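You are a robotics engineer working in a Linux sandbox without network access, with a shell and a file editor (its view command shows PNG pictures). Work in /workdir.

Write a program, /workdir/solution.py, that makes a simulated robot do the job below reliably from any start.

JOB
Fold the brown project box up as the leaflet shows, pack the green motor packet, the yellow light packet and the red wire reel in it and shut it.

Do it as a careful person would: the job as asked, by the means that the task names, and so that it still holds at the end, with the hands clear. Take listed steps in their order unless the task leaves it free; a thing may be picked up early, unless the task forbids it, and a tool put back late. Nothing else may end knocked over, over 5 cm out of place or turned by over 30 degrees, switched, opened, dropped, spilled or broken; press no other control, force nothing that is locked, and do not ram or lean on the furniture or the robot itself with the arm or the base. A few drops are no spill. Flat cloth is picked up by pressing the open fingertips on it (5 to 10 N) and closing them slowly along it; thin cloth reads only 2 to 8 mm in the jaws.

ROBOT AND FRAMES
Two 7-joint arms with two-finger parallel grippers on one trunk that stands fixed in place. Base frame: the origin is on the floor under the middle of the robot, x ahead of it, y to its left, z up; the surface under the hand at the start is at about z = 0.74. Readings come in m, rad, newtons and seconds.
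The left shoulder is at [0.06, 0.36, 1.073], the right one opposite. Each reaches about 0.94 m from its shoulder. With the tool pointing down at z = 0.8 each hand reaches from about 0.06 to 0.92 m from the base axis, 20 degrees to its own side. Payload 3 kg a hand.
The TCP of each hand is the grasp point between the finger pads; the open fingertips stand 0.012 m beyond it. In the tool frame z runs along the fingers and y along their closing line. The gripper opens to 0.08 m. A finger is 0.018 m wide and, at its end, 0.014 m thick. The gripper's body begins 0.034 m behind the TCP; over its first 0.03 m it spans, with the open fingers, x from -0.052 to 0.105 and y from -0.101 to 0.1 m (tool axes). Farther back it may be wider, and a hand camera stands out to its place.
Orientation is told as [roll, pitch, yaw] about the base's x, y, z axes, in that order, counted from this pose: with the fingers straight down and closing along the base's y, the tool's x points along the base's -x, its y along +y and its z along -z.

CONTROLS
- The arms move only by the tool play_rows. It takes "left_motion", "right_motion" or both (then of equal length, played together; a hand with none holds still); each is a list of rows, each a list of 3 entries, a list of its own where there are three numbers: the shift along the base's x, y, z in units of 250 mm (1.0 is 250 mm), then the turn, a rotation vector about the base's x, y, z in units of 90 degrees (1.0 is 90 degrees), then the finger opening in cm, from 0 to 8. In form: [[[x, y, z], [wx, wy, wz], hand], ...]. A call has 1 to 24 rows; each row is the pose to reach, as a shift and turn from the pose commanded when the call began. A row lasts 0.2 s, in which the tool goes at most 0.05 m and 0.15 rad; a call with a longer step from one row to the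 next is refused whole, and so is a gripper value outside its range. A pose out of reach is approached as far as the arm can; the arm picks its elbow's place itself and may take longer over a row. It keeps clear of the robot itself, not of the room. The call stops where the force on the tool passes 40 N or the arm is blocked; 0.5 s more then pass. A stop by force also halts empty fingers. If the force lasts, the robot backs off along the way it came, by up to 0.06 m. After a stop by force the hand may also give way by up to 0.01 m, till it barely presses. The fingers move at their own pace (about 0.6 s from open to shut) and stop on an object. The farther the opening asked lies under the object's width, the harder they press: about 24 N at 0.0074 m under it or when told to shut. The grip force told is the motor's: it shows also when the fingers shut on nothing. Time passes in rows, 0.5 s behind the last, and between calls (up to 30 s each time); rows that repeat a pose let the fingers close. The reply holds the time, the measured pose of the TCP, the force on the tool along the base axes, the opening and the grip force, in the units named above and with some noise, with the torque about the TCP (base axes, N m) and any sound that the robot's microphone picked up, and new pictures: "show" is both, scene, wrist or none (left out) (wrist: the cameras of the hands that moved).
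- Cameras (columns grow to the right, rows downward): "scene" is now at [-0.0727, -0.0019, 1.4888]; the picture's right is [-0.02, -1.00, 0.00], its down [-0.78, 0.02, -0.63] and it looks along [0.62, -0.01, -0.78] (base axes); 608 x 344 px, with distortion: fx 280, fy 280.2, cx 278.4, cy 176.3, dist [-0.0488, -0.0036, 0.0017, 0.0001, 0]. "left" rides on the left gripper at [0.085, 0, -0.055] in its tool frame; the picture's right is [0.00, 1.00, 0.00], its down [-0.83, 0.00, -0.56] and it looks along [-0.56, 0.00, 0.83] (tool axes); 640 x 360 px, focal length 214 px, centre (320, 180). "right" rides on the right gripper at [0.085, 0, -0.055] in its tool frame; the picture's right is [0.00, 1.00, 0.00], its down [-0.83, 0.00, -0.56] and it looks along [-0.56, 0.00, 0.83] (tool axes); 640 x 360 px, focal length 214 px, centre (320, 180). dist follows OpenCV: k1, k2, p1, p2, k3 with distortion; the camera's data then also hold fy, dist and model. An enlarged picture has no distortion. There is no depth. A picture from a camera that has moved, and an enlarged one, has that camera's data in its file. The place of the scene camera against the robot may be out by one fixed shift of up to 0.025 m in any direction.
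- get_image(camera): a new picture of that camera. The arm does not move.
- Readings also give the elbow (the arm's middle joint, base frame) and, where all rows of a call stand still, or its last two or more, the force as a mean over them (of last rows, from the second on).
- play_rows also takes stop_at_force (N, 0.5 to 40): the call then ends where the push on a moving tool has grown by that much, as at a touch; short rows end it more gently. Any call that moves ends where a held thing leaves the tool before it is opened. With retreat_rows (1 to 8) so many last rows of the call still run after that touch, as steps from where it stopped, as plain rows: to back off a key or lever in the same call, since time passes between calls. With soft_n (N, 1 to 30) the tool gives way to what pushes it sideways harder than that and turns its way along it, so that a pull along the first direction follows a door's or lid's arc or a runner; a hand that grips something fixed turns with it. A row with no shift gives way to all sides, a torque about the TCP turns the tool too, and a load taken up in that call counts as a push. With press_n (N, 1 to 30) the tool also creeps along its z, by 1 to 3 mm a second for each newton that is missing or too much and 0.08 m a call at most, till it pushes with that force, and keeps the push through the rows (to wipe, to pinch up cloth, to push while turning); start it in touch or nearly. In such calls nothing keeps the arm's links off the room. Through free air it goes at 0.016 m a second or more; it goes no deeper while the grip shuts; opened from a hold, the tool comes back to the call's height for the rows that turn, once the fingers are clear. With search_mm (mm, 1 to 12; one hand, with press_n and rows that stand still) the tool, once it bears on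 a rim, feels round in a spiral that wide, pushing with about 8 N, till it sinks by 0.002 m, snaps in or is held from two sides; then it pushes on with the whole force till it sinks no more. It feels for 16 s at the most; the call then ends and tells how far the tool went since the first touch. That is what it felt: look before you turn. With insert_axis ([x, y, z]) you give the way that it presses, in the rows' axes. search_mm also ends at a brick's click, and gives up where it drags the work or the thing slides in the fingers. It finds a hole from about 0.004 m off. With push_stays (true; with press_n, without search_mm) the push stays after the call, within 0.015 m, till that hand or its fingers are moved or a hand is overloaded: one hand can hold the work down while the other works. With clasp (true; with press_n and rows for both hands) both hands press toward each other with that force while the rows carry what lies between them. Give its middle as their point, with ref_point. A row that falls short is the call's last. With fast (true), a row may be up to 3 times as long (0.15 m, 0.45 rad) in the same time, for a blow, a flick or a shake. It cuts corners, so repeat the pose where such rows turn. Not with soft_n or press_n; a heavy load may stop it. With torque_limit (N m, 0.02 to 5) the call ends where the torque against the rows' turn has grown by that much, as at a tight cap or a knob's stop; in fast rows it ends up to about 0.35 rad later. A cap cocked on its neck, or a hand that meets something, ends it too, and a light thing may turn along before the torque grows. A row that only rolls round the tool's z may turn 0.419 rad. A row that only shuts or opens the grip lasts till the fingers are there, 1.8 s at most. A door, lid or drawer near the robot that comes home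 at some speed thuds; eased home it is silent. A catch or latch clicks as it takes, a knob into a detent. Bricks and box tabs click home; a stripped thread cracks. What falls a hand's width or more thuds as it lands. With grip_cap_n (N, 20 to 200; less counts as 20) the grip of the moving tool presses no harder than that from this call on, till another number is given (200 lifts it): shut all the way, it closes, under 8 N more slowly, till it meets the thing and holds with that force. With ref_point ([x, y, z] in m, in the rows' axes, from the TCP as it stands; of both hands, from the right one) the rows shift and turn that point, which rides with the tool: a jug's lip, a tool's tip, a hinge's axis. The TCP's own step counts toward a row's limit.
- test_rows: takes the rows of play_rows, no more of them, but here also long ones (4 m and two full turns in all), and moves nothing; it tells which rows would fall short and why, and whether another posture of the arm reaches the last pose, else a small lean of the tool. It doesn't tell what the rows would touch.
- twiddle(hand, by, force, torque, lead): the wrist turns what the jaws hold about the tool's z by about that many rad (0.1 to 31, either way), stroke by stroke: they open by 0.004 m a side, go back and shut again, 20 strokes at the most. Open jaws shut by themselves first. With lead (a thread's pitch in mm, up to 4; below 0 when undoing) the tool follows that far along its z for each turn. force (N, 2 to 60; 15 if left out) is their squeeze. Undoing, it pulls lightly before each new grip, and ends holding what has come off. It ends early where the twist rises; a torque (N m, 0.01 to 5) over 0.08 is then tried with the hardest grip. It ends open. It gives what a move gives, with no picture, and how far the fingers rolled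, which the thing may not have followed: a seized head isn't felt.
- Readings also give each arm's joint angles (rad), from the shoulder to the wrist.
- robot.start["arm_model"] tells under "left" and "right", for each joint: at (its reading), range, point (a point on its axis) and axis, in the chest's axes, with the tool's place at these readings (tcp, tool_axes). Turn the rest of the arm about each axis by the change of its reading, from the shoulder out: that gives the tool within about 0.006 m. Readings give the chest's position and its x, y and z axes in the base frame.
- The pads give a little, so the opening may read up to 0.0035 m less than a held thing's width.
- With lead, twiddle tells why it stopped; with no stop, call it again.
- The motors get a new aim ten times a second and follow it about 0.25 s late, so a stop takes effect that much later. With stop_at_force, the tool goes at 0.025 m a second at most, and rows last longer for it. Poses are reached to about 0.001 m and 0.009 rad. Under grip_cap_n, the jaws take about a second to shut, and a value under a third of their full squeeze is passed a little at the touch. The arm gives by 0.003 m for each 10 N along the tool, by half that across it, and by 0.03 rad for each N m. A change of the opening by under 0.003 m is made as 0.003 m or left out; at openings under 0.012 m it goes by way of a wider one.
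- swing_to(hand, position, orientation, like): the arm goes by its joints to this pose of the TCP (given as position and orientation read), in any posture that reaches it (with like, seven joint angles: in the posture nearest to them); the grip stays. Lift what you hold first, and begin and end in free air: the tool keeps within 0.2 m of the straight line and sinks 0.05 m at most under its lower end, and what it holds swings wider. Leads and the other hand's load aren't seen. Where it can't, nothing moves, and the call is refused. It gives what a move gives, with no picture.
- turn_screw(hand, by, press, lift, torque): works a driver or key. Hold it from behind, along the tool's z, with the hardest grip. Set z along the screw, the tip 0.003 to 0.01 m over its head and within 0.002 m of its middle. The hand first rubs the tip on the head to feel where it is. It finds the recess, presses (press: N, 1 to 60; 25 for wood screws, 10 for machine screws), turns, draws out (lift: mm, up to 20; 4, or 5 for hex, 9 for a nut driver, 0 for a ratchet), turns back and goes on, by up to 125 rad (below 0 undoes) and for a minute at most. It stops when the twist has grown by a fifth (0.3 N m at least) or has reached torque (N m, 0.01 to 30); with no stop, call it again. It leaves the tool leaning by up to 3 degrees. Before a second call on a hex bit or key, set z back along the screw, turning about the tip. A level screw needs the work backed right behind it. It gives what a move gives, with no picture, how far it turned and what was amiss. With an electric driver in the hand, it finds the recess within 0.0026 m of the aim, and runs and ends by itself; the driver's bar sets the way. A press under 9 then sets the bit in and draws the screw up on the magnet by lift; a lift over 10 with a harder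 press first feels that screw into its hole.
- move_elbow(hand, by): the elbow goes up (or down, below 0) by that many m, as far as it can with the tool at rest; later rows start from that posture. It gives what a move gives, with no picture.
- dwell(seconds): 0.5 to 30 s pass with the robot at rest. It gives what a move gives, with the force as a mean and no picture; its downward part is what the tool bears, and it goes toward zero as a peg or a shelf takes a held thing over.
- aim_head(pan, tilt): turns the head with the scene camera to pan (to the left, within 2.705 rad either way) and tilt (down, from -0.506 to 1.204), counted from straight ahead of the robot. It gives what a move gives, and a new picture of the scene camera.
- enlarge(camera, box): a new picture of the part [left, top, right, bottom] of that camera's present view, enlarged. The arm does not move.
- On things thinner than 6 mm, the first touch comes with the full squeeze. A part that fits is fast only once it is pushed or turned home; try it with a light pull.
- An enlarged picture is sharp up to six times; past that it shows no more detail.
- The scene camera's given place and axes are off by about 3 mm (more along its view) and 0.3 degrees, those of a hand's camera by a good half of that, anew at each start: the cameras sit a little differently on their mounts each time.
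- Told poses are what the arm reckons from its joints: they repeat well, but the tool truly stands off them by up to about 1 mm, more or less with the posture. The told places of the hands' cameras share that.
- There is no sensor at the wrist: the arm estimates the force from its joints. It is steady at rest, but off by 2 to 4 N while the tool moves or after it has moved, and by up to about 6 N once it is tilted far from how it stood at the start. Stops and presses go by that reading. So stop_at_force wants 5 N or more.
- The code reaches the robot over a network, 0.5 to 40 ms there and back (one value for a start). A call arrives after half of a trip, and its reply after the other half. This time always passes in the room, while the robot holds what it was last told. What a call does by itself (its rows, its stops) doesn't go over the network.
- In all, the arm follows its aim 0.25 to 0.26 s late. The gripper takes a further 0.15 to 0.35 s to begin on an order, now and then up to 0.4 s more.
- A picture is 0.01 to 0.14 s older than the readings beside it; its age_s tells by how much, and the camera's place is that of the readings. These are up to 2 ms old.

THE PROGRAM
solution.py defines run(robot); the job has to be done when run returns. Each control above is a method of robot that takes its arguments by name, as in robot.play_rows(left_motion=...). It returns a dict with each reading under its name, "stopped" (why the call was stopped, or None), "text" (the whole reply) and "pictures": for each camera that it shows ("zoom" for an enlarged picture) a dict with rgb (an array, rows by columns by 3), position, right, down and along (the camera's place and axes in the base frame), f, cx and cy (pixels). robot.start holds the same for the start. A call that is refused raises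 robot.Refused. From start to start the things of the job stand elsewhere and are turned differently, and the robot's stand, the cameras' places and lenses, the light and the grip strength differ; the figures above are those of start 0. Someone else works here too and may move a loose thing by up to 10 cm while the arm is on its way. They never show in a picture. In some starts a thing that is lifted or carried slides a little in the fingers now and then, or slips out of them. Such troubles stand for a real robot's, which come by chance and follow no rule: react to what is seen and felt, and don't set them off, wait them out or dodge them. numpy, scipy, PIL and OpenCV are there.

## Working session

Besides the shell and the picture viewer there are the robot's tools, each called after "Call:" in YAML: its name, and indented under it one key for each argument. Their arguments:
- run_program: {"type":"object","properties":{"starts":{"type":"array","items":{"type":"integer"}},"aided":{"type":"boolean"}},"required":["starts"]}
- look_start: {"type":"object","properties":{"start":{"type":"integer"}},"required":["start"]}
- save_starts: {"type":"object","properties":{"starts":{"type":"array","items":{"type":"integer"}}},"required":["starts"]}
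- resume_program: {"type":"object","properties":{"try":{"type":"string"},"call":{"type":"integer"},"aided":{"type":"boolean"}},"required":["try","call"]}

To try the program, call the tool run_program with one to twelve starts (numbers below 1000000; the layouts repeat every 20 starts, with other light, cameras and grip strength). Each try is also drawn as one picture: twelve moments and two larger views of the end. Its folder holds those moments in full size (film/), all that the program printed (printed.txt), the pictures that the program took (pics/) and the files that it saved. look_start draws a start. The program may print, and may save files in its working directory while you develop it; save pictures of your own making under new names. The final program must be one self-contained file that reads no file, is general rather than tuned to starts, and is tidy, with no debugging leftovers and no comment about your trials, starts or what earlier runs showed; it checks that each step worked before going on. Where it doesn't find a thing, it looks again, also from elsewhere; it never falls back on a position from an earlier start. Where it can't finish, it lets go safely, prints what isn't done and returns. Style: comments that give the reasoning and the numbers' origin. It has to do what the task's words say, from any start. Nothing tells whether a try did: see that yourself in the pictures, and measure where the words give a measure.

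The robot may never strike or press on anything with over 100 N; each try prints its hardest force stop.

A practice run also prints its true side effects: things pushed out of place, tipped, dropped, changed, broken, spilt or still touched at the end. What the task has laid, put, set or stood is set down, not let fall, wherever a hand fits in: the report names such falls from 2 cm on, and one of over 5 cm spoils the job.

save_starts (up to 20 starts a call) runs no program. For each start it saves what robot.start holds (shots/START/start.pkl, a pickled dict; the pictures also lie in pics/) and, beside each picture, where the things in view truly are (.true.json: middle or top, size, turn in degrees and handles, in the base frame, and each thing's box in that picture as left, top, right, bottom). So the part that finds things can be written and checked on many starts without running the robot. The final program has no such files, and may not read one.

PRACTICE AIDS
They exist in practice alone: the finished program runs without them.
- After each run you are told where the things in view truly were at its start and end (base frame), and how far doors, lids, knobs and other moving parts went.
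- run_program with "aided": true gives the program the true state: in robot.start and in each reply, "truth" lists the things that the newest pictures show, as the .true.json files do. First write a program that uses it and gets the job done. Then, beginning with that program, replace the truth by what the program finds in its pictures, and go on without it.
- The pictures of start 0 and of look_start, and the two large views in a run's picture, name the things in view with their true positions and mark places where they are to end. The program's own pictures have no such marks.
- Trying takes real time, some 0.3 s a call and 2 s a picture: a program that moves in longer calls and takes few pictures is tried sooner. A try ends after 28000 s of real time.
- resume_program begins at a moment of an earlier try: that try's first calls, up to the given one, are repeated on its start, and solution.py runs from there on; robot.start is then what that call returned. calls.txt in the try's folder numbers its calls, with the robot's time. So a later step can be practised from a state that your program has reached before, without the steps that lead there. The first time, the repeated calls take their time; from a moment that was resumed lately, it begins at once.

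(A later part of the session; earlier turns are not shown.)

```bash
cd /workdir && W=230 dev/lg 080 1 'bring the' 'raise the back' | sed 's/ l\[.*//' | cut -c1-170| head -110
```

```text
#158 t312 == bring the things round to the front
#159 t314     l -12,332,99 o80 F0,1,1 r 1,-48,63 o80 F0,-1,-1 WT86 nBE91 fBE91
#160 t314 find green f1307 708,278 y55 h20 e[-0.7 -1.2] 0 z10 t0
#161 t314 find green f1307 708,278 y55 h20 e[-0.7 -1.2] 0 z10 t0
#162 t318     l -11,331,100 o80 F1,0,2 r -81,-342,230 o80 F1,-2,-1 WT86 nBE91 fBE91
#163 t320     l 190,332,63 o60 F1,1,1 r -81,-342,230 o80 F2,1,1 WT86 nBE91 fBE91
#164 t320 find green f214 709,277 y57 h20 e[-0.3 -1.5] 2 z10 t0
#165 t322     l 189,332,28 o60 F0,1,1 r -81,-342,230 o80 F1,1,0 WT86 nBE91 fBE91
#166 t323     l 189,332,4 o60 F1,1,1 r -81,-342,230 o80 F2,0,-1 WT86 nBE91 fBE91
#167 t325     l 189,332,4 o38 F1,1,1 r -81,-342,230 o80 F2,0,-1 WT86 nBE91 fBE91
#168 t325     l 189,332,4 o38 F1,1,1 r -81,-342,230 o80 F2,0,-1 WT86 nBE91 fBE91
#170 t328     l 37,100,53 o38 F1,2,0 r -81,-342,230 o80 F-1,0,-1 WT86 nBE91 fBE91
#171 t328 drift 0.0 hang 4.4
#172 t331     l 37,-119,53 o38 F1,1,-1 r -81,-342,230 o80 F0,0,0 WT86 nBE91 fBE91
#173 t334 STOP row 10 (left hand): changed by as much as was asked  l 38,-119,4 o38 F0,1,2 r -81,-342,230 o80 F0,-1,0
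#173 t334     l 38,-119,4 o38 F0,1,2 r -81,-342,230 o80 F0,-1,0 WT86 nBE91 fBE91
#174 t335     l 37,-119,5 o44 F1,1,1 r -81,-342,230 o80 F0,-1,0 WT86 nBE91 fBE91
#175 t337     l 37,-119,59 o44 F0,1,1 r -80,-342,230 o80 F0,0,0 WT86 nBE91 fBE91
#176 t340     l -15,334,100 o80 F1,0,2 r -81,-341,230 o80 F0,0,0 WT86 nBE91 fBE91
#177 t340 find yellow f1136 504,300 y135 h18 e[ 1.6 -0.8] -0 z9 t0
#178 t340 find yellow f1136 504,300 y135 h18 e[ 1.6 -1. ] -0 z9 t0
#179 t342     l -15,334,100 o80 F1,0,2 r -81,-341,230 o80 F-1,0,0 WT86 nBE91 fBE91
#180 t344     l -16,357,62 o58 F-1,1,1 r -81,-342,230 o80 F0,0,-1 WT86 nBE91 fBE91
#181 t344 find yellow f214 504,300 y135 h18 e[ 1.7 -0.6] -0 z9 t0
#182 t344     l -16,357,26 o58 F1,0,2 r -81,-342,230 o80 F1,-1,0 WT86 nBE91 fBE91
#183 t346     l -16,357,4 o58 F2,1,2 r -81,-342,230 o80 F2,-1,0 WT86 nBE91 fBE91
#184 t348     l -16,357,4 o34 F2,2,2 r -81,-342,230 o80 F2,-1,0 WT86 nBE91 fBE91
#185 t349     l -16,357,4 o34 F1,2,2 r -81,-342,230 o80 F2,-1,0 WT86 nBE91 fBE91
#187 t351     l -38,99,53 o34 F-1,0,1 r -81,-342,230 o80 F1,-1,-2 WT86 nBE91 fBE91
#188 t351 drift 0.0 hang 4.6
#189 t354 MOVED brown project box [0.525, -0.057, 0.742] [0.514, -0.095, 0.742]
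#189 t354     l -59,-76,54 o34 F0,0,2 r -121,-287,230 o80 F1,-1,-2 WT86 nBE90 fBE91
#190 t354 STOP row 2 (left hand): changed by as much as was asked  l -58,-76,54 o34 F0,0,3 r -121,-287,230 o80 F0,0,-2
#190 t354     l -58,-76,54 o34 F0,0,3 r -121,-287,230 o80 F0,0,-2 WT86 nBE90 fBE91
#190 t354 ! bring the things round to the front: something is in the way.
#191 t358     l 58,388,53 o34 F2,1,-1 r -116,-292,230 o80 F1,-1,2 WT86 nBE90 fBE91
#192 t361 STOP row 10 (left hand): changed by as much as was asked  l 58,389,7 o34 F0,1,0 r -117,-292,230 o80 F2,-1,3
#192 t361     l 58,389,7 o34 F0,1,0 r -117,-292,230 o80 F2,-1,3 WT86 nBE90 fBE91
#193 t362     l 58,389,7 o41 F0,1,-1 r -117,-292,230 o80 F2,-1,3 WT86 nBE90 fBE91
#194 t363     l 58,389,62 o41 F2,3,0 r -116,-292,230 o80 F-1,-1,0 WT86 nBE90 fBE91
#195 t365     l 58,389,110 o53 F1,1,0 r -116,-292,230 o80 F2,-1,-1 WT86 nBE90 fBE91
#196 t367     l 59,388,110 o53 F1,1,-1 r -117,-292,240 o80 F0,1,-2 WT86 nBE90 fBE91
#197 t369     l 22,495,231 o80 F-1,1,2 r -117,-292,230 o80 F1,-1,-1 WT86 nBE90 fBE91
#200 t369 look box 514,-93 y10.3 e[-0.6 -0.9] 0.3 sh0.89 mis0  | 
#201 t369 find green f1190 562,-178 y92 h20 e[-1.8  0.1] -0 z10 t0
#202 t369 find green f1199 562,-178 y92 h20 e[-1.9  0.1] -0 z10 t0
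#203 t371     l 22,495,231 o80 F-1,1,1 r -117,-292,230 o80 F0,-1,-1 WT86 nBE90 fBE91
#204 t376     l 32,-92,63 o56 F0,1,0 r -117,-292,230 o80 F1,-1,-2 WT86 nBE90 fBE91
#205 t376 find green f214 564,-186 y94 h20 e[ 0.1 -8.4] 2 z10 t0
#206 t378     l 32,-101,29 o56 F0,2,0 r -117,-292,230 o80 F1,-2,-1 WT86 nBE90 fBE91
#207 t379     l 32,-102,5 o56 F-1,1,1 r -117,-292,230 o80 F1,-2,-1 WT86 nBE90 fBE91
#208 t380     l 33,-101,5 o38 F-1,2,1 r -117,-292,230 o80 F1,-2,-1 WT86 nBE90 fBE91
#209 t381     l 33,-101,5 o38 F-1,2,1 r -117,-292,230 o80 F1,-2,-1 WT86 nBE90 fBE91
#211 t383 MOVED brown project box [0.514, -0.092, 0.742] [0.481, 0.05, 0.741]
#211 t383     l 34,-54,54 o38 F0,1,1 r -190,-409,230 o80 F-1,-1,-1 WT86 nBE90 fBE90
#212 t383 drift 0.0 hang 5.8
#213 t385     l -25,-263,54 o38 F0,2,0 r -191,-409,230 o80 F0,1,-2 WT86 nBE90 fBE90
#214 t388     l -25,-263,5 o38 F1,1,2 r -191,-409,230 o80 F1,1,-1 WT86 nBE90 fBE90
#215 t390     l -25,-263,4 o44 F0,1,1 r -191,-409,230 o80 F1,1,-2 WT86 nBE90 fBE90
#216 t391     l -26,-263,59 o44 F3,0,0 r -191,-410,230 o80 F1,1,-2 WT86 nBE90 fBE90
#217 t394     l 72,177,100 o80 F1,0,1 r -191,-409,230 o80 F0,-1,0 WT86 nBE90 fBE90
#218 t397     l 236,285,240 o80 F1,0,1 r -190,-409,230 o80 F1,0,0 WT86 nBE90 fBE90
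#223 t403     l 73,176,100 o80 F2,2,1 r -191,-409,230 o80 F-1,-1,0 WT86 nBE90 fBE90
#224 t403 find yellow f1136 None None z9 t0
#225 t406     l 96,338,230 o80 F0,1,0 r -190,-409,230 o80 F-1,-2,1 WT86 nBE90 fBE90
#226 t406 find yellow f848 None None z9 t0
#227 t406 find yellow f838 503,301 y132 h18 e[ 0.7 -1.5] -3 z9 t0
#228 t406 find yellow f1136 503,301 y133 h18 e[ 1.  -1.3] -2 z9 t0
#229 t407     l 96,338,230 o80 F0,0,1 r -191,-409,230 o80 F-1,-2,1 WT86 nBE90 fBE90
#230 t410     l 111,226,62 o54 F1,1,1 r -191,-409,230 o80 F-1,-1,-2 WT86 nBE90 fBE90
#231 t410 find yellow f214 503,301 y134 h18 e[ 0.9 -1. ] -1 z9 t0
#232 t411     l 110,227,26 o54 F1,2,2 r -191,-409,230 o80 F0,-2,-2 WT86 nBE90 fBE90
#233 t412     l 110,227,4 o54 F1,0,1 r -190,-409,230 o80 F1,-3,-1 WT86 nBE90 fBE90
#234 t413     l 110,227,4 o34 F1,0,1 r -191,-409,230 o80 F1,-3,-1 WT86 nBE90 fBE90
#235 t414     l 110,227,4 o34 F1,0,1 r -191,-409,230 o80 F1,-3,-1 WT86 nBE90 fBE90
#237 t417     l -39,-40,53 o34 F2,1,1 r -191,-409,230 o80 F0,-3,0 WT86 nBE90 fBE90
#238 t417 drift 0.0 hang 4.4
#239 t419     l -113,-246,52 o34 F1,0,1 r -191,-409,230 o80 F1,-1,-1 WT86 nBE90 fBE90
#240 t422 STOP row 10 (left hand): changed by as much as was asked  l -112,-246,4 o34 F1,1,0 r -191,-409,230 o80 F1,-1,-1
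#240 t422     l -112,-246,4 o34 F1,1,0 r -191,-409,230 o80 F1,-1,-1 WT86 nBE90 fBE90
#241 t423     l -112,-246,4 o42 F1,0,0 r -191,-409,230 o80 F1,-1,-1 WT86 nBE90 fBE90
#242 t424     l -112,-246,58 o42 F1,0,0 r -191,-410,230 o80 F0,1,-1 WT86 nBE90 fBE90
#243 t428     l 72,176,99 o80 F1,0,1 r -190,-409,230 o80 F0,-1,1 WT86 nBE90 fBE90
#244 t428 find red f1074 427,-263 y21 h20 e[-1.6  0.5] 78 z10 t0
#245 t430     l 72,176,99 o80 F1,1,2 r -136,-366,100 o80 F0,0,0 WT86 nBE90 fBE90
#246 t430 look box 514,-93 y10.3 e[ -20.9 -145.2] -10.7 sh0.04 mis43792  | 
#246 t430 ! bring the things round to the front: the box is not where it was.
#247 t431     l 72,176,110 o80 F0,0,2 r -136,-366,100 o80 F0,0,0 WT86 nBE90 fBE90
#248 t433     l 72,176,110 o80 F0,0,2 r -136,-365,110 o80 F0,1,-2 WT86 nBE90 fBE90
#249 t435     l 96,338,231 o80 F0,0,2 r -190,-409,230 o80 F0,0,-2 WT86 nBE90 fBE90
#252 t435 look box 481,48 y21.2 e[-0.2 -1.6] 0.2 sh0.93 mis0  | 
#253 t435 find green f1188 551,-197 y85 h20 e[-1.2 -1.3] -3 z10 t0
#254 t435 find yellow f1114 464,-220 y90 h18 e[ 0.1 -1.5] -1 z9 t0
#255 t435 find red f1074 427,-263 y20 h20 e[-1.6  0.4] 77 z10 t0
#256 t438     l 96,338,230 o80 F2,1,1 r -123,-221,100 o80 F-1,-2,0 WT86 nBE90 fBE90
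#257 t438 look box 481,48 y21.2 e[-0.2 -1.6] 0.2 sh0.93 mis0  | 
#258 t438 find green f1188 552,-198 y88 h20 e[-0.2 -2.1] 0 z10 t0
#259 t438 find yellow f1107 464,-214 y90 h18 e[0.2 4.8] -1 z9 t0
#260 t438 find red f1074 430,-264 y19 h20 e[ 0.7 -1.2] 76 z10 t0
#260 t438 work 524,-52 edge 380.0 box 481,48 y21.2 e[-0.2 -1.6] 0.2
#260 t438 == raise the back wall
```

```bash
cd /workdir && for s in 10 5 6 4; do echo "--- $s"; W=150 dev/lg 080 $s 'turn the blank' | sed 's/ l\[.*//' | grep -E 'look|==|!|STOP|MOVED|PRINT|drift|FINAL' | awk '/==/{print; n=0; next} /look/{last=$0; n++; if(n==1 || /=[0-9-]/) print; next} {print}' | cut -c1-110; done | head -230
```

```text
--- 10
#52 t60 == turn the blank
#53 t60 look box 451,-44 y61.3 e[1.1 0.1] 0.3 sh0.96 mis0  | 
#57 t68 MOVED brown project box [0.451, -0.044, 0.742] [0.49, -0.096, 0.744]
#58 t71 MOVED brown project box [0.49, -0.096, 0.744] [0.452, -0.119, 0.745]
#73 t96 == fold the far side
#75 t99 look box 452,-120 y-0.1 e[0.9 0.3] -0.1 sh0.75 mis666  | 
#85 t129 look box 449,-121 y-0.8 e[0.3 0.1] 0.2 sh0.72 mis669 fS=90/89 | fS89 fFE-13 fBE-14
#85 t129 == fold the near side
#100 t165 look box 456,-120 y0.5 e[1.  0.2] 0.5 sh0.72 mis567 nS=89/89 | nS89 nFE-14 nBE-14 fS89 fFE-13 fBE-14
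#100 t165 == fold the near front ear
#113 t191 look box 457,-120 y0.9 e[0.6 0.5] -0.1 sh0.70 mis631 nFE=91/91 | nS89 nFE91 nBE-14 fS89 fFE-13 fBE-1
#113 t191 == fold the far front ear
#126 t216 look box 456,-121 y0.8 e[0.8 0.5] -0.2 sh0.74 mis542 fFE=100/92 | nS89 nFE91 nBE-14 fS89 fFE92 fBE-1
#126 t216 == raise the front wall
#129 t220 look box 455,-120 y0.8 e[0.6 0.1] -0.2 sh0.73 mis698  | 
#142 t253 look box 456,-119 y0.9 e[1.1 1. ] 0.9 sh0.69 mis674 FW=44/49 | FW49 nS89 nFE91 nBE-14 fS89 fFE92 fBE
#142 t253 == lock the front wall
#145 t257 look box 455,-119 y0.9 e[1.1 1. ] 0.9 sh0.66 mis696  | 
#157 t287 == fold the near back ear
#159 t291 look box 455,-121 y1.0 e[0.4 1.2] -0.0 sh0.69 mis272  | 
#174 t321 look box 457,-120 y0.7 e[1.1 0.5] -0.3 sh0.83 mis62 nBE=91/90 | WT95 IW84 nBE90 fBE-14
#174 t321 == fold the far back ear
#187 t349 look box 456,-120 y1.2 e[0.5 0.8] 0.2 sh0.84 mis66 fBE=92/90 | WT95 IW84 nBE90 fBE90
#187 t349 == bring the things round to the front
#200 t364 drift 4.6 hang 9.9
#200 t364 ! bring the things round to the front: the thing has slid in the fingers.
#202 t369 STOP row 10 (left hand): changed by as much as was asked  l -32,375,9 o37 F-1,0,-1 r -10,-278,231 o8
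#210 t378 look box 456,-121 y1.1 e[0.6 1.2] 0.1 sh0.95 mis0  | 
#222 t390 drift 0.0 hang 3.4
#245 t420 drift 0.0 hang 4.1
#262 t441 == raise the back wall
#264 t444 look box 456,-121 y1.1 e[0.6 1.2] 0.1 sh0.88 mis48  | 
#276 t478 look box 456,-121 y1.1 e[0.1 0.7] 0.1 sh0.77 mis87 Li=20/16 BW=46/48 | WT95 IW84 BW48 Li16 nBE90 fBE
#276 t478 == fold the near wing
#286 t511 STOP row 21 (left hand): the held thing left the tool; the commanded pose is now the measured one l 
#298 t543 look box 457,-122 y1.8 e[ 1.2 -0.1] -0.2 TILT1 sh0.81 mis75 Li=18/16 BW=48/48 nW=96/94 | WT96 IW84 B
#298 t543 == fold the far wing
#306 t571 STOP row 20 (left hand): the held thing left the tool; the commanded pose is now the measured one l 
#309 t588 MOVED brown project box [0.455, -0.126, 0.742] [0.445, -0.15, 0.742]
#317 t599 look box 445,-148 y-6.9 e[-0.2  2.1] 0.1 sh0.71 mis250 Li=14/16 BW=50/48 fW=96/157 | WT95 IW84 BW48 
#317 t599 == fold the flap
#320 t603 look box 445,-148 y-6.9 e[-0.2  1.8] 0.1 sh0.74 mis140  | 
#336 t646 look box 445,-149 y-7.7 e[0.2 1.3] 0.3 sh0.76 mis92 Li=12/16 BW=50/46 Fp=58/54 | WT95 IW85 BW46 Li16
#336 t646 == pack the green motor packet
#339 t651 look box 445,-150 y-7.6 e[-0.   0.4] 0.4 sh0.81 mis94  | 
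#351 t662 drift 0.0 hang 3.9
#359 t671 == pack the yellow light packet
#361 t673 look box 446,-149 y-7.3 e[-0.2  0.8] 0.7 sh0.89 mis113  | 
#373 t683 drift 0.0 hang 4.3
#381 t693 == pack the red wire reel
#383 t695 look box 446,-149 y-7.3 e[-0.3  0.8] 0.7 sh0.94 mis0  | 
#395 t704 drift 0.0 hang 4.6
#403 t714 == see that all is packed
#406 t714 == shut the box
#409 t720 look box 446,-149 y-7.3 e[-0.3  0.9] 0.7 sh0.85 mis230  | 
#432 t770 look box 445,-172 y-4.6 e[0.6 1.2] 0.4 sh0.96 mis7 Li=88/87 | WT95 IW84 BW86 Fp90 nBE89 nW93 fBE89 f
#438 t790 look box 445,-171 y-4.8 e[1.  1.3] 0.2 sh0.89 mis0 Li=90/93 | WT95 IW84 BW87 Fp86 nBE89 nW93 fBE89 f
#440 t793 FINAL box 445,-171 y-4.8 e[1.  1.3] 0.2 WT95 IW84 BW87 Fp86 nBE89 nW93 fBE89 fW93 [('39,-8,13', 0), 
--- 5
#54 t61 == turn the blank
#55 t61 look box 471,-4 y54.7 e[0.5 0. ] -0.3 sh0.98 mis0  | 
#59 t69 MOVED brown project box [0.471, -0.003, 0.742] [0.504, -0.093, 0.744]
#60 t72 MOVED brown project box [0.504, -0.093, 0.744] [0.468, -0.112, 0.745]
#75 t98 == fold the far side
#77 t100 look box 468,-112 y0.1 e[-0.1  0.4] 0.1 sh0.77 mis590  | 
#87 t130 look box 465,-112 y-0.6 e[-0.1  0.5] 0.4 sh0.67 mis602 fS=90/88 | fS88 fFE-12 fBE-13
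#87 t130 == fold the near side
#102 t167 look box 472,-112 y0.8 e[-0.2  0.4] -0.2 sh0.69 mis524 nS=88/88 | nS88 nFE-12 nBE-13 fS88 fFE-12 fBE
#102 t167 == fold the near front ear
#115 t192 look box 472,-112 y1.0 e[-0.1  1.3] -0.0 sh0.69 mis621 nFE=92/91 | nS89 nFE91 nBE-13 fS88 fFE-12 fBE
#115 t192 == fold the far front ear
#122 t211 look box 466,-114 y-1.3 e[-0.1  0.7] -0.3 sh0.71 mis584 fFE=103/92 | nS88 nFE91 nBE-13 fS89 fFE92 fB
#122 t211 == raise the front wall
#125 t215 look box 466,-113 y-1.0 e[0.  1.1] -0.0 sh0.73 mis709  | 
#138 t249 look box 468,-111 y-1.1 e[0.5 0.8] -0.1 sh0.69 mis682 FW=46/49 | FW49 WT4 nS88 nFE91 nBE-13 fS89 fFE
#138 t249 == lock the front wall
#141 t253 look box 467,-112 y-1.1 e[0.5 1.4] -0.1 sh0.65 mis680  | 
#148 t268 STOP row 13 (right hand): the held thing left the tool; the commanded pose is now the measured one l
#154 t283 == fold the near back ear
#156 t287 look box 466,-115 y-1.1 e[0.1 1. ] -0.1 sh0.65 mis319  | 
#157 t290 ! fold the near back ear: the fingers found nothing to hold down.
#163 t296 look box 466,-122 y-1.0 e[0.2 1.4] -0.0 sh0.91 mis0 nBE=-10/-13 | nBE-13 fBE-13
#166 t303 ! fold the near back ear: the fingers found nothing to hold down.
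#172 t309 look box 466,-127 y-1.3 e[0.2 1.4] -0.3 sh0.91 mis0 nBE=-10/-13 | nBE-13 fBE-13
#183 t335 look box 466,-126 y-1.4 e[0.2 1.7] -0.4 sh0.76 mis81 nBE=92/90 | WT94 IW85 nBE90 fBE-13
#183 t335 == fold the far back ear
#190 t355 look box 466,-126 y-1.4 e[0.3 1.6] -0.4 sh0.79 mis86 fBE=92/90 | WT94 IW85 nBE90 fBE90
#190 t355 == bring the things round to the front
#206 t372 drift 0.0 hang 4.6
#226 t397 drift 0.0 hang 4.2
#234 t410 look box 466,-127 y-1.3 e[0.4 1.5] -0.3 sh0.92 mis0  | 
#237 t410 == raise the back wall
#239 t412 look box 466,-127 y-1.3 e[0.4 1.4] -0.3 sh0.84 mis53  | 
#251 t446 look box 467,-126 y-1.1 e[-0.4  2.4] -0.1 sh0.78 mis106 Li=16/18 BW=48/46 | WT94 IW85 BW46 Li18 nBE9
#251 t446 == fold the near wing
#261 t478 STOP row 20 (left hand): the held thing left the tool; the commanded pose is now the measured one l 
#273 t510 look box 467,-126 y-0.8 e[-0.   2.4] 0.2 sh0.79 mis102 Li=16/18 BW=48/45 nW=92/95 | WT95 IW84 BW45 L
#273 t510 == fold the far wing
#285 t557 look box 467,-125 y-1.1 e[-0.4  1.6] -0.1 sh0.79 mis79 Li=18/18 BW=46/45 fW=100/95 | WT95 IW84 BW45 
#285 t557 == fold the flap
#299 t600 look box 467,-126 y-1.0 e[-0.3  1.5] 0.0 sh0.77 mis81 Li=15/18 BW=47/44 Fp=58/56 | WT95 IW84 BW44 Li
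#299 t600 == pack the green motor packet
#302 t605 look box 467,-126 y-1.0 e[-0.3  1.8] 0.0 sh0.90 mis10  | 
#314 t616 drift 0.0 hang 3.1
#322 t626 == pack the yellow light packet
#324 t627 look box 467,-126 y-1.0 e[-0.2  1.6] -0.0 sh0.90 mis10  | 
#336 t637 drift 0.0 hang 4.2
#339 t642 STOP row 10 (right hand): changed by as much as was asked; the commanded pose now  l -26,527,230 o80
#344 t646 == pack the red wire reel
#346 t648 look box 467,-126 y-1.1 e[-0.2  1.7] -0.1 sh0.92 mis12  | 
#358 t658 drift 0.0 hang 4.3
#366 t669 == see that all is packed
#369 t669 == shut the box
#372 t674 look box 467,-126 y-1.0 e[-0.3  1.7] -0.0 sh0.81 mis246  | 
#395 t724 look box 469,-150 y0.9 e[-0.1  1.9] -0.1 sh0.99 mis6 Li=87/87 | WT95 IW84 BW86 Fp90 nBE89 nW95 fBE89
#401 t744 look box 469,-149 y0.7 e[0.3 2. ] -0.3 sh0.94 mis0 Li=91/93 | WT95 IW84 BW87 Fp86 nBE89 nW94 fBE89 f
#403 t747 FINAL box 469,-149 y0.7 e[0.3 2. ] -0.3 WT95 IW84 BW87 Fp86 nBE89 nW94 fBE89 fW95 [('37,-9,13', 0), 
--- 6
#64 t77 == turn the blank
#65 t77 look box 407,-48 y-77.3 e[-0.3 -2. ] -0.3 sh0.95 mis0  | 
#69 t85 MOVED brown project box [0.409, -0.048, 0.742] [0.443, -0.053, 0.744]
#70 t89 MOVED brown project box [0.443, -0.053, 0.744] [0.484, -0.087, 0.744]
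#85 t114 == fold the far side
#87 t116 look box 483,-88 y-0.1 e[-0.5 -0.9] -0.1 sh0.73 mis539  | 
#97 t147 look box 481,-89 y-1.0 e[ 0.  -1.1] -0.0 sh0.70 mis596 fS=88/89 | fS89 fFE-14 fBE-14
#97 t147 == fold the near side
#107 t177 look box 489,-87 y0.5 e[-0.6 -1. ] -0.5 sh0.70 mis518 nS=90/88 | nS88 nFE-13 nBE-13 fS89 fFE-14 fBE-
#107 t177 == fold the near front ear
#114 t196 look box 490,-88 y1.1 e[ 0.1 -1.6] 0.1 sh0.74 mis484 nFE=90/91 | nS89 nFE91 nBE-13 fS89 fFE-14 fBE-1
#114 t196 == fold the far front ear
#121 t215 look box 488,-88 y0.5 e[ 0.1 -1.3] -0.5 sh0.70 mis450 fFE=102/91 | nS89 nFE91 nBE-13 fS89 fFE91 fBE-
#121 t215 == raise the front wall
#124 t219 look box 486,-87 y0.7 e[-0.5 -1.3] -0.3 sh0.67 mis640  | 
#137 t252 look box 488,-86 y1.1 e[0.1 0.6] 0.1 sh0.68 mis654 FW=44/49 | FW49 nS89 nFE91 nBE-13 fS89 fFE91 fBE-
#137 t252 == lock the front wall
#140 t256 look box 488,-86 y1.2 e[-0.4  0.6] 0.2 sh0.66 mis579  | 
#147 t270 STOP row 7 (right hand): the held thing left the tool; the commanded pose is now the measured one l 
#153 t286 == fold the near back ear
#155 t290 look box 487,-91 y1.0 e[-0.8  0.3] 0.0 sh0.72 mis276  | 
#170 t322 look box 488,-91 y0.9 e[-0.2  0.2] -0.1 sh0.85 mis105 nBE=92/92 | WT95 IW84 nBE92 fBE-14
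#170 t322 == fold the far back ear
#177 t341 look box 487,-90 y1.3 e[-0.1 -0.2] -0.7 sh0.86 mis98 fBE=84/90 | WT95 IW84 nBE92 fBE90
#177 t341 == bring the things round to the front
#190 t356 drift 0.0 hang 4.4
#207 t380 drift 0.0 hang 4.0
#215 t392 look box 487,-91 y1.2 e[-0.   0.1] 0.2 sh0.95 mis0  | 
#218 t392 == raise the back wall
#220 t395 look box 487,-91 y1.2 e[-0.1  0.1] 0.2 sh0.87 mis45  | 
#232 t429 look box 487,-92 y1.3 e[-0.5  0.5] 0.3 sh0.80 mis79 Li=18/16 BW=47/48 | WT94 IW85 BW48 Li16 nBE92 fB
#232 t429 == fold the near wing
#242 t462 STOP row 21 (left hand): the held thing left the tool; the commanded pose is now the measured one l 
#254 t494 look box 489,-92 y2.4 e[-0.3 -0.4] 0.4 TILT1 sh0.83 mis94 Li=17/16 BW=48/48 nW=96/92 | WT95 IW84 BW4
#254 t494 == fold the far wing
#257 t498 look box 488,-93 y2.5 e[-0.1  0.1] -0.5 sh0.87 mis50  | 
#267 t527 STOP row 20 (left hand): the held thing left the tool; the commanded pose is now the measured one l 
#272 t546 look box 488,-93 y2.3 e[-0.7 -0.7] 0.3 sh0.85 mis69 Li=16/16 BW=48/48 fW=96/95 | WT95 IW84 BW48 Li16
#272 t546 == fold the flap
#286 t588 look box 488,-93 y2.2 e[-0.6  0.1] 0.2 sh0.84 mis73 Li=14/16 BW=48/46 Fp=57/55 | WT95 IW84 BW46 Li16
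#286 t588 == pack the green motor packet
#289 t593 look box 487,-93 y2.1 e[-0.6 -0.3] 0.1 sh0.95 mis0  | 
#301 t604 drift 0.0 hang 3.4
#309 t614 == pack the yellow light packet
#311 t616 look box 488,-93 y2.2 e[-0.4  0.1] 0.2 sh0.95 mis0  | 
#323 t626 drift 0.0 hang 2.8
#331 t635 == pack the red wire reel
#333 t636 look box 488,-93 y2.2 e[-0.4  0.1] 0.2 sh0.96 mis1  | 
#345 t646 drift 0.0 hang 3.2
#353 t656 == see that all is packed
#356 t656 == shut the box
#359 t662 look box 488,-93 y2.2 e[-0.5  0.2] 0.2 sh0.86 mis206  | 
#382 t712 look box 488,-105 y3.8 e[-0.4 -0.4] -0.2 sh0.97 mis0 Li=88/88 | WT95 IW84 BW86 Fp90 nBE89 nW92 fBE89
#388 t732 look box 488,-104 y3.6 e[-0.3 -0.4] -0.4 sh0.95 mis0 Li=90/93 | WT95 IW84 BW86 Fp86 nBE89 nW91 fBE89
#390 t734 FINAL box 488,-104 y3.6 e[-0.3 -0.4] -0.4 WT95 IW84 BW86 Fp86 nBE89 nW91 fBE89 fW94 [('37,-14,13', 0
--- 4
#52 t63 == turn the blank
#53 t63 look box 631,73 y-118.5 e[-0.5 -1.6] 0.5 sh1.00 mis0  | 
#57 t74 MOVED brown project box [0.632, 0.073, 0.742] [0.518, 0.093, 0.744]
#58 t80 MOVED brown project box [0.518, 0.093, 0.744] [0.555, 0.029, 0.744]
#74 t106 == fold the far side
#76 t108 look box 557,28 y0.2 e[ 0.9 -1.5] 0.2 sh0.72 mis548  | 
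#86 t138 look box 555,28 y-0.7 e[ 1.7 -1.3] 0.3 sh0.70 mis585 fS=88/88 | fS88 fFE-11 fBE-11
#86 t138 == fold the near side
#94 t167 look box 561,30 y0.7 e[ 0.7 -1.4] 0.7 sh0.71 mis489 nS=89/88 | nS88 nFE-12 nBE-13 fS88 fFE-11 fBE-11
#94 t167 == fold the near front ear
#101 t185 look box 560,29 y0.7 e[ 1.4 -1.5] 0.7 sh0.71 mis506 nFE=91/91 | nS88 nFE91 nBE-13 fS88 fFE-11 fBE-11
#101 t185 == fold the far front ear
#108 t204 look box 560,30 y0.6 e[ 0.8 -0.5] 0.6 sh0.71 mis461 fFE=97/91 | nS88 nFE91 nBE-13 fS87 fFE91 fBE-11
#108 t204 == raise the front wall
#111 t208 look box 558,29 y0.6 e[ 1.  -0.6] 0.6 sh0.71 mis885  | 
#124 t242 look box 560,32 y0.8 e[1.6 0.6] 0.8 sh0.70 mis992 FW=44/49 | FW49 nS88 nFE91 nBE-13 fS87 fFE91 fBE-1
#124 t242 == lock the front wall
#127 t246 look box 559,31 y0.8 e[1.  0.5] 0.8 sh0.70 mis558  | 
#139 t277 == fold the near back ear
#141 t281 look box 559,27 y1.1 e[1.5 0.6] 0.1 sh0.69 mis307  | 
#150 t304 look box 560,27 y1.0 e[1.4 0.7] -0.0 sh0.79 mis99 nBE=92/91 | nBE91 fBE-11
#150 t304 == fold the far back ear
#157 t324 look box 560,27 y1.1 e[1.2 1. ] 0.1 sh0.82 mis90 fBE=94/91 | IW86 nBE91 fBE91
#157 t324 == bring the things round to the front
#170 t340 drift 0.0 hang 3.6
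#187 t362 drift 0.0 hang 3.7
#195 t376 look box 560,26 y1.0 e[0.6 0.5] 0.0 sh0.97 mis0  | 
#198 t376 == raise the back wall
#200 t378 look box 560,27 y1.0 e[0.6 0.7] 0.0 sh0.85 mis67  | 
#212 t413 look box 560,26 y1.2 e[1.  1.4] 0.2 sh0.77 mis107 Li=14/16 BW=50/48 | WT94 IW85 BW48 Li16 nBE91 fBE9
#212 t413 == fold the near wing
#233 t476 look box 561,27 y1.0 e[0.7 0.8] -0.0 sh0.78 mis107 Li=16/16 BW=49/48 nW=93/93 | WT94 IW85 BW48 Li16 
#233 t476 == fold the far wing
#241 t504 STOP row 20 (left hand): the held thing left the tool; the commanded pose is now the measured one l 
#246 t523 look box 560,27 y0.9 e[1.2 0.7] -0.1 sh0.79 mis110 Li=15/16 BW=49/48 fW=97/94 | WT95 IW84 BW48 Li16 
#246 t523 == fold the flap
#260 t564 look box 560,27 y0.9 e[1.1 0.9] -0.1 sh0.80 mis102 Li=13/15 BW=48/47 Fp=56/55 | WT95 IW84 BW47 Li15 
#260 t564 == pack the green motor packet
#263 t569 look box 559,26 y0.8 e[ 1.2 -0. ] -0.2 sh0.96 mis0  | 
#275 t580 drift 0.0 hang 3.4
#283 t590 == pack the yellow light packet
#285 t592 look box 559,26 y0.8 e[0.1 0.2] -0.2 sh0.97 mis0  | 
#297 t602 drift 0.0 hang 2.8
#305 t612 == pack the red wire reel
#307 t614 look box 559,26 y0.8 e[0.2 0.1] -0.2 sh0.96 mis0  | 
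#319 t624 drift 0.0 hang 3.1
#327 t634 == see that all is packed
#330 t634 == shut the box
#333 t640 look box 559,26 y0.8 e[0.2 0. ] -0.2 sh0.88 mis245  | 
#350 t682 look box 561,2 y4.5 e[0.9 0.2] 0.5 sh0.92 mis0 Li=87/87 | WT95 IW84 BW86 Fp90 nBE89 nW92 fBE89 fW93
#356 t703 look box 561,3 y4.3 e[ 0.9 -0.1] 0.3 sh0.92 mis0 Li=91/93 | WT95 IW84 BW86 Fp86 nBE89 nW92 fBE89 fW9
#358 t706 FINAL box 561,3 y4.3 e[ 0.9 -0.1] 0.3 WT95 IW84 BW87 Fp86 nBE89 nW92 fBE89 fW93 [('38,-11,13', 0), (
```

```bash
cd /workdir && W=230 dev/lg 080 10 'fold the far wing' 'fold the flap' | sed 's/ l\[.*//' | cut -c1-170; W=230 dev/lg 080 10 'shut the box' | sed 's/ l\[.*//' | cut -c1-170; grep -h "hold\|nothing" -c runs/080_start*/log.txt
```

```text
#298 t543 == fold the far wing
#299 t546     l 141,200,125 o50 F0,-1,0 r 0,-44,49 o80 F-1,3,25 WT96 IW84 BW48 Li16 nBE90 nW94 fBE90
#300 t551     l 108,110,92 o3 F0,-1,2 r 0,-44,49 o80 F-1,3,25 WT96 IW84 BW48 Li17 nBE90 nW94 fBE90
#301 t555     l 81,90,100 o3 F1,0,-1 r 0,-44,49 o80 F-1,2,25 WT96 IW84 BW48 Li19 nBE90 nW94 fBE90 fW101
#302 t559     l 81,91,99 o3 F0,-1,-1 r 0,-44,49 o80 F-1,3,25 WT96 IW84 BW48 Li19 nBE90 nW94 fBE90 fW102
#303 t561     l 96,94,98 o3 F-1,-1,1 r 0,-43,49 o80 F-1,4,24 WT96 IW84 BW48 Li19 nBE90 nW94 fBE90 fW60
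#304 t563     l 105,97,143 o26 F-2,0,1 r 0,-43,49 o80 F-1,3,24 WT96 IW84 BW48 Li19 nBE90 nW94 fBE90 fW58
#305 t566     l 99,66,116 o61 F-1,-1,2 r 0,-43,49 o80 F-2,4,25 WT96 IW84 BW48 Li21 nBE90 nW94 fBE90 fW58
#306 t571 STOP row 20 (left hand): the held thing left the tool; the commanded pose is now the measured one l 73,71,115 o12 F0,-1,2 r 1,-42,49 o80 F1,2,4
#306 t571     l 73,71,115 o12 F0,-1,2 r 1,-42,49 o80 F1,2,4 WT95 IW84 BW48 Li23 nBE90 nW94 fBE90 fW156
#307 t572     l 72,73,115 o12 F0,-2,2 r 1,-39,44 o80 F0,3,8 WT95 IW84 BW48 Li23 nBE90 nW94 fBE90 fW157
#308 t584     l 72,73,115 o12 F0,-2,1 r 1,-39,44 o80 F1,3,8 WT95 IW84 BW48 Li23 nBE90 nW94 fBE90 fW157
#309 t588 MOVED brown project box [0.455, -0.126, 0.742] [0.445, -0.15, 0.742]
#309 t588     l 116,248,125 o50 F0,0,0 r 14,-14,42 o80 F0,0,0 WT95 IW84 BW48 Li16 nBE90 nW94 fBE90 fW157
#310 t590     l -54,358,100 o80 F0,0,0 r 14,-14,42 o80 F0,0,2 WT95 IW84 BW48 Li16 nBE90 nW94 fBE90 fW157
#311 t593     l 87,565,240 o80 F0,0,0 r 14,-14,42 o80 F-1,2,2 WT95 IW84 BW48 Li16 nBE90 nW94 fBE90 fW157
#316 t599     l -53,358,100 o80 F1,-1,0 r 14,-14,42 o80 F1,2,1 WT95 IW84 BW48 Li16 nBE90 nW94 fBE90 fW157
#317 t599 look box 445,-148 y-6.9 e[-0.2  2.1] 0.1 sh0.71 mis250 Li=14/16 BW=50/48 fW=96/157 | WT95 IW84 BW48 Li16 nBE90 nW94 fBE90 fW157
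#317 t599 == fold the flap
#406 t714 == shut the box
#407 t717     l -61,330,100 o80 F1,1,1 r 20,-245,100 o80 F1,-1,1 WT95 IW84 BW45 Li16 Fp54 nBE90 nW94 fBE90 fW94
#408 t720     l -61,330,100 o80 F-1,0,0 r 0,-48,66 o80 F-1,0,1 WT95 IW84 BW45 Li16 Fp54 nBE90 nW94 fBE90 fW94
#409 t720 look box 446,-149 y-7.3 e[-0.3  0.9] 0.7 sh0.85 mis230  | 
#410 t723     l -61,330,100 o80 F-1,0,0 r 1,-47,52 o80 F1,4,27 WT95 IW84 BW45 Li16 Fp54 nBE90 nW94 fBE90 fW94
#411 t723 look box 446,-149 y-7.4 e[0.1 0.6] 0.6 sh0.87 mis192  | 
#412 t727     l -25,252,75 o62 F-3,0,1 r 1,-47,52 o80 F1,3,26 WT95 IW84 BW45 Li16 Fp54 nBE90 nW94 fBE90 fW94
#413 t732     l -22,47,60 o62 F1,-1,4 r 0,-34,43 o80 F1,2,4 WT95 IW84 BW91 Li48 Fp58 nBE90 nW94 fBE90 fW94
#414 t737     l -22,47,60 o62 F0,-1,3 r 0,-34,44 o80 F1,2,4 WT95 IW84 BW91 Li48 Fp57 nBE90 nW94 fBE90 fW94
#415 t739     l -21,47,60 o62 F1,0,3 r 5,-79,69 o80 F-1,3,2 WT95 IW84 BW91 Li48 Fp55 nBE90 nW94 fBE90 fW94
#416 t740     l -22,48,60 o62 F0,-1,4 r 36,-94,96 o80 F-1,1,0 WT95 IW84 BW91 Li47 Fp55 nBE90 nW94 fBE90 fW94
#417 t740 look box 445,-164 y-6.3 e[0.8 1.3] 0.7 sh0.62 mis456  | 
#418 t741     l -21,48,60 o62 F-1,-1,3 r 37,-67,97 o80 F2,-1,0 WT95 IW84 BW91 Li47 Fp55 nBE90 nW94 fBE90 fW94
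#419 t746     l -21,41,39 o62 F-2,2,7 r 36,-45,50 o80 F2,-3,-1 WT95 IW84 BW85 Li79 Fp120 nBE89 nW93 fBE90 fW93
#420 t747     l -21,40,38 o62 F-2,2,6 r 36,-47,51 o80 F0,-3,-1 WT95 IW84 BW86 Li80 Fp118 nBE89 nW93 fBE90 fW93
#421 t748     l -21,40,37 o62 F-1,1,4 r 33,-146,72 o80 F1,2,2 WT95 IW84 BW86 Li82 Fp92 nBE89 nW93 fBE89 fW93
#422 t750     l -21,40,35 o62 F0,1,2 r 33,-144,71 o80 F0,2,3 WT95 IW84 BW87 Fp91 nBE89 nW93 fBE89 fW93
#423 t756     l -21,40,36 o62 F0,2,2 r 33,-144,71 o80 F0,2,3 WT95 IW84 BW87 Fp91 nBE89 nW93 fBE89 fW93
#424 t757     l -23,60,80 o62 F-1,-1,2 r 33,-144,71 o80 F2,3,1 WT95 IW84 BW86 Fp90 nBE89 nW93 fBE89 fW93
#425 t761     l -44,340,100 o80 F-1,-1,-1 r 7,-237,99 o80 F2,1,1 WT95 IW84 BW86 Fp90 nBE89 nW93 fBE89 fW93
#426 t764     l 105,585,240 o80 F-1,1,1 r 7,-238,99 o80 F1,-2,2 WT95 IW84 BW86 Fp90 nBE89 nW93 fBE89 fW93
#431 t770     l -44,341,100 o80 F0,0,0 r 7,-238,99 o80 F0,0,2 WT95 IW84 BW86 Fp90 nBE89 nW93 fBE89 fW93
#432 t770 look box 445,-172 y-4.6 e[0.6 1.2] 0.4 sh0.96 mis7 Li=88/87 | WT95 IW84 BW86 Fp90 nBE89 nW93 fBE89 fW93
#433 t773     l -44,341,100 o80 F1,-1,0 r 1,-46,70 o80 F0,-2,3 WT95 IW84 BW86 Fp90 nBE89 nW93 fBE89 fW93
#434 t775     l -44,340,100 o80 F1,-1,1 r 1,-47,46 o80 F-1,-3,15 WT95 IW84 BW87 Fp86 nBE89 nW93 fBE89 fW93
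#435 t786     l -44,340,100 o80 F1,-1,1 r 1,-46,46 o80 F-1,-2,15 WT95 IW84 BW87 Fp86 nBE89 nW93 fBE89 fW93
#436 t788     l -44,339,100 o80 F1,-1,1 r 1,-48,69 o80 F-1,0,-1 WT95 IW84 BW87 Fp86 nBE89 nW93 fBE89 fW93
#437 t790     l -44,340,100 o80 F1,-1,0 r 8,-247,100 o80 F1,1,2 WT95 IW84 BW87 Fp86 nBE89 nW93 fBE89 fW93
#438 t790 look box 445,-171 y-4.8 e[1.  1.3] 0.2 sh0.89 mis0 Li=90/93 | WT95 IW84 BW87 Fp86 nBE89 nW93 fBE89 fW93
#439 t793     l -44,571,231 o80 F1,0,1 r 26,-227,230 o80 F1,-1,2 WT95 IW84 BW87 Fp86 nBE89 nW93 fBE89 fW93
#440 t793 FINAL box 445,-171 y-4.8 e[1.  1.3] 0.2 WT95 IW84 BW87 Fp86 nBE89 nW93 fBE89 fW93 [('39,-8,13', 0), ('-36,-8,12', 0), ('0,29,13', 0)]
0
0
0
0
2
0
```

```bash
cd /workdir && for d in runs/076_start* runs/077_start* runs/080_start*; do echo -n "$d: "; grep -E ' r -?[0-9]+,-[345][0-9],(4[6-9]|5[0-2]) o(79|80) F-?[0-9]+,-?[0-9]+,(1[5-9]|2[0-9]|3[0-9])' $d/log.txt | sed 's/.* r \(-\?[0-9]*\),\(-[0-9]*\),\([0-9]*\) o.*/\2/' | uniq | tr '\n' ' '; echo; done; grep -h TILT runs/0[78]*/log.txt | grep -o 'TILT[0-9.]*' | sort | uniq -c
```

```text
runs/076_start0: -48 -49 -50 -49 -50 -51 -49 -50 -49 -50 -52 -53 -54 -50 -51 -52 -51 -52 -50 -51 
runs/076_start1: -50 -51 -50 -49 -48 -49 -50 -51 -52 -51 -52 -50 -51 -50 -51 -52 -51 -52 -53 
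runs/076_start15: -49 -48 -49 -48 -49 -48 -49 -48 -49 -51 -53 -52 -50 -49 -47 
runs/076_start2: -48 -47 -48 -47 -48 -47 -48 -47 -48 -47 -48 
runs/076_start5: -47 -48 -47 -48 -49 -48 -49 -47 -48 -47 -48 -49 -48 
runs/076_start7: -47 -46 -47 -46 -48 -47 -48 -47 -46 -47 -46 -47 -46 -47 -46 -49 -50 -52 -51 -52 -49 
runs/077_start0: -45 -46 -45 -44 -45 -46 -50 
runs/077_start1: 
runs/077_start3: -45 -44 -43 -44 -43 -44 -43 -44 -48 
runs/077_start4: -45 -44 -45 -44 -43 -44 -43 -44 -43 -45 -44 -46 -45 -44 
runs/077_start5: -44 -43 -44 -43 -44 -43 -44 -43 -44 -45 -43 -44 -43 -44 -43 -44 -43 -47 
runs/077_start6: -45 -46 -45 
runs/080_start1: -46 -47 -46 -47 -46 -45 -46 -45 -51 -52 -48 
runs/080_start10: -43 -44 -45 -44 -45 -43 -44 -43 -44 -43 -47 -46 
runs/080_start19: 
runs/080_start4: -43 -44 -43 -44 -43 -45 -44 -43 -44 -43 -44 -43 -44 -47 
runs/080_start5: -43 -44 -43 -44 -43 -44 -43 -44 -46 -47 -46 
runs/080_start6: -44 -45 -44 -45 -44 -43 -44 -43 -44 -45 -46 -45 -46 -45 -48 -47 -49 
     16 TILT1
      1 TILT11
      1 TILT14
      1 TILT15
```

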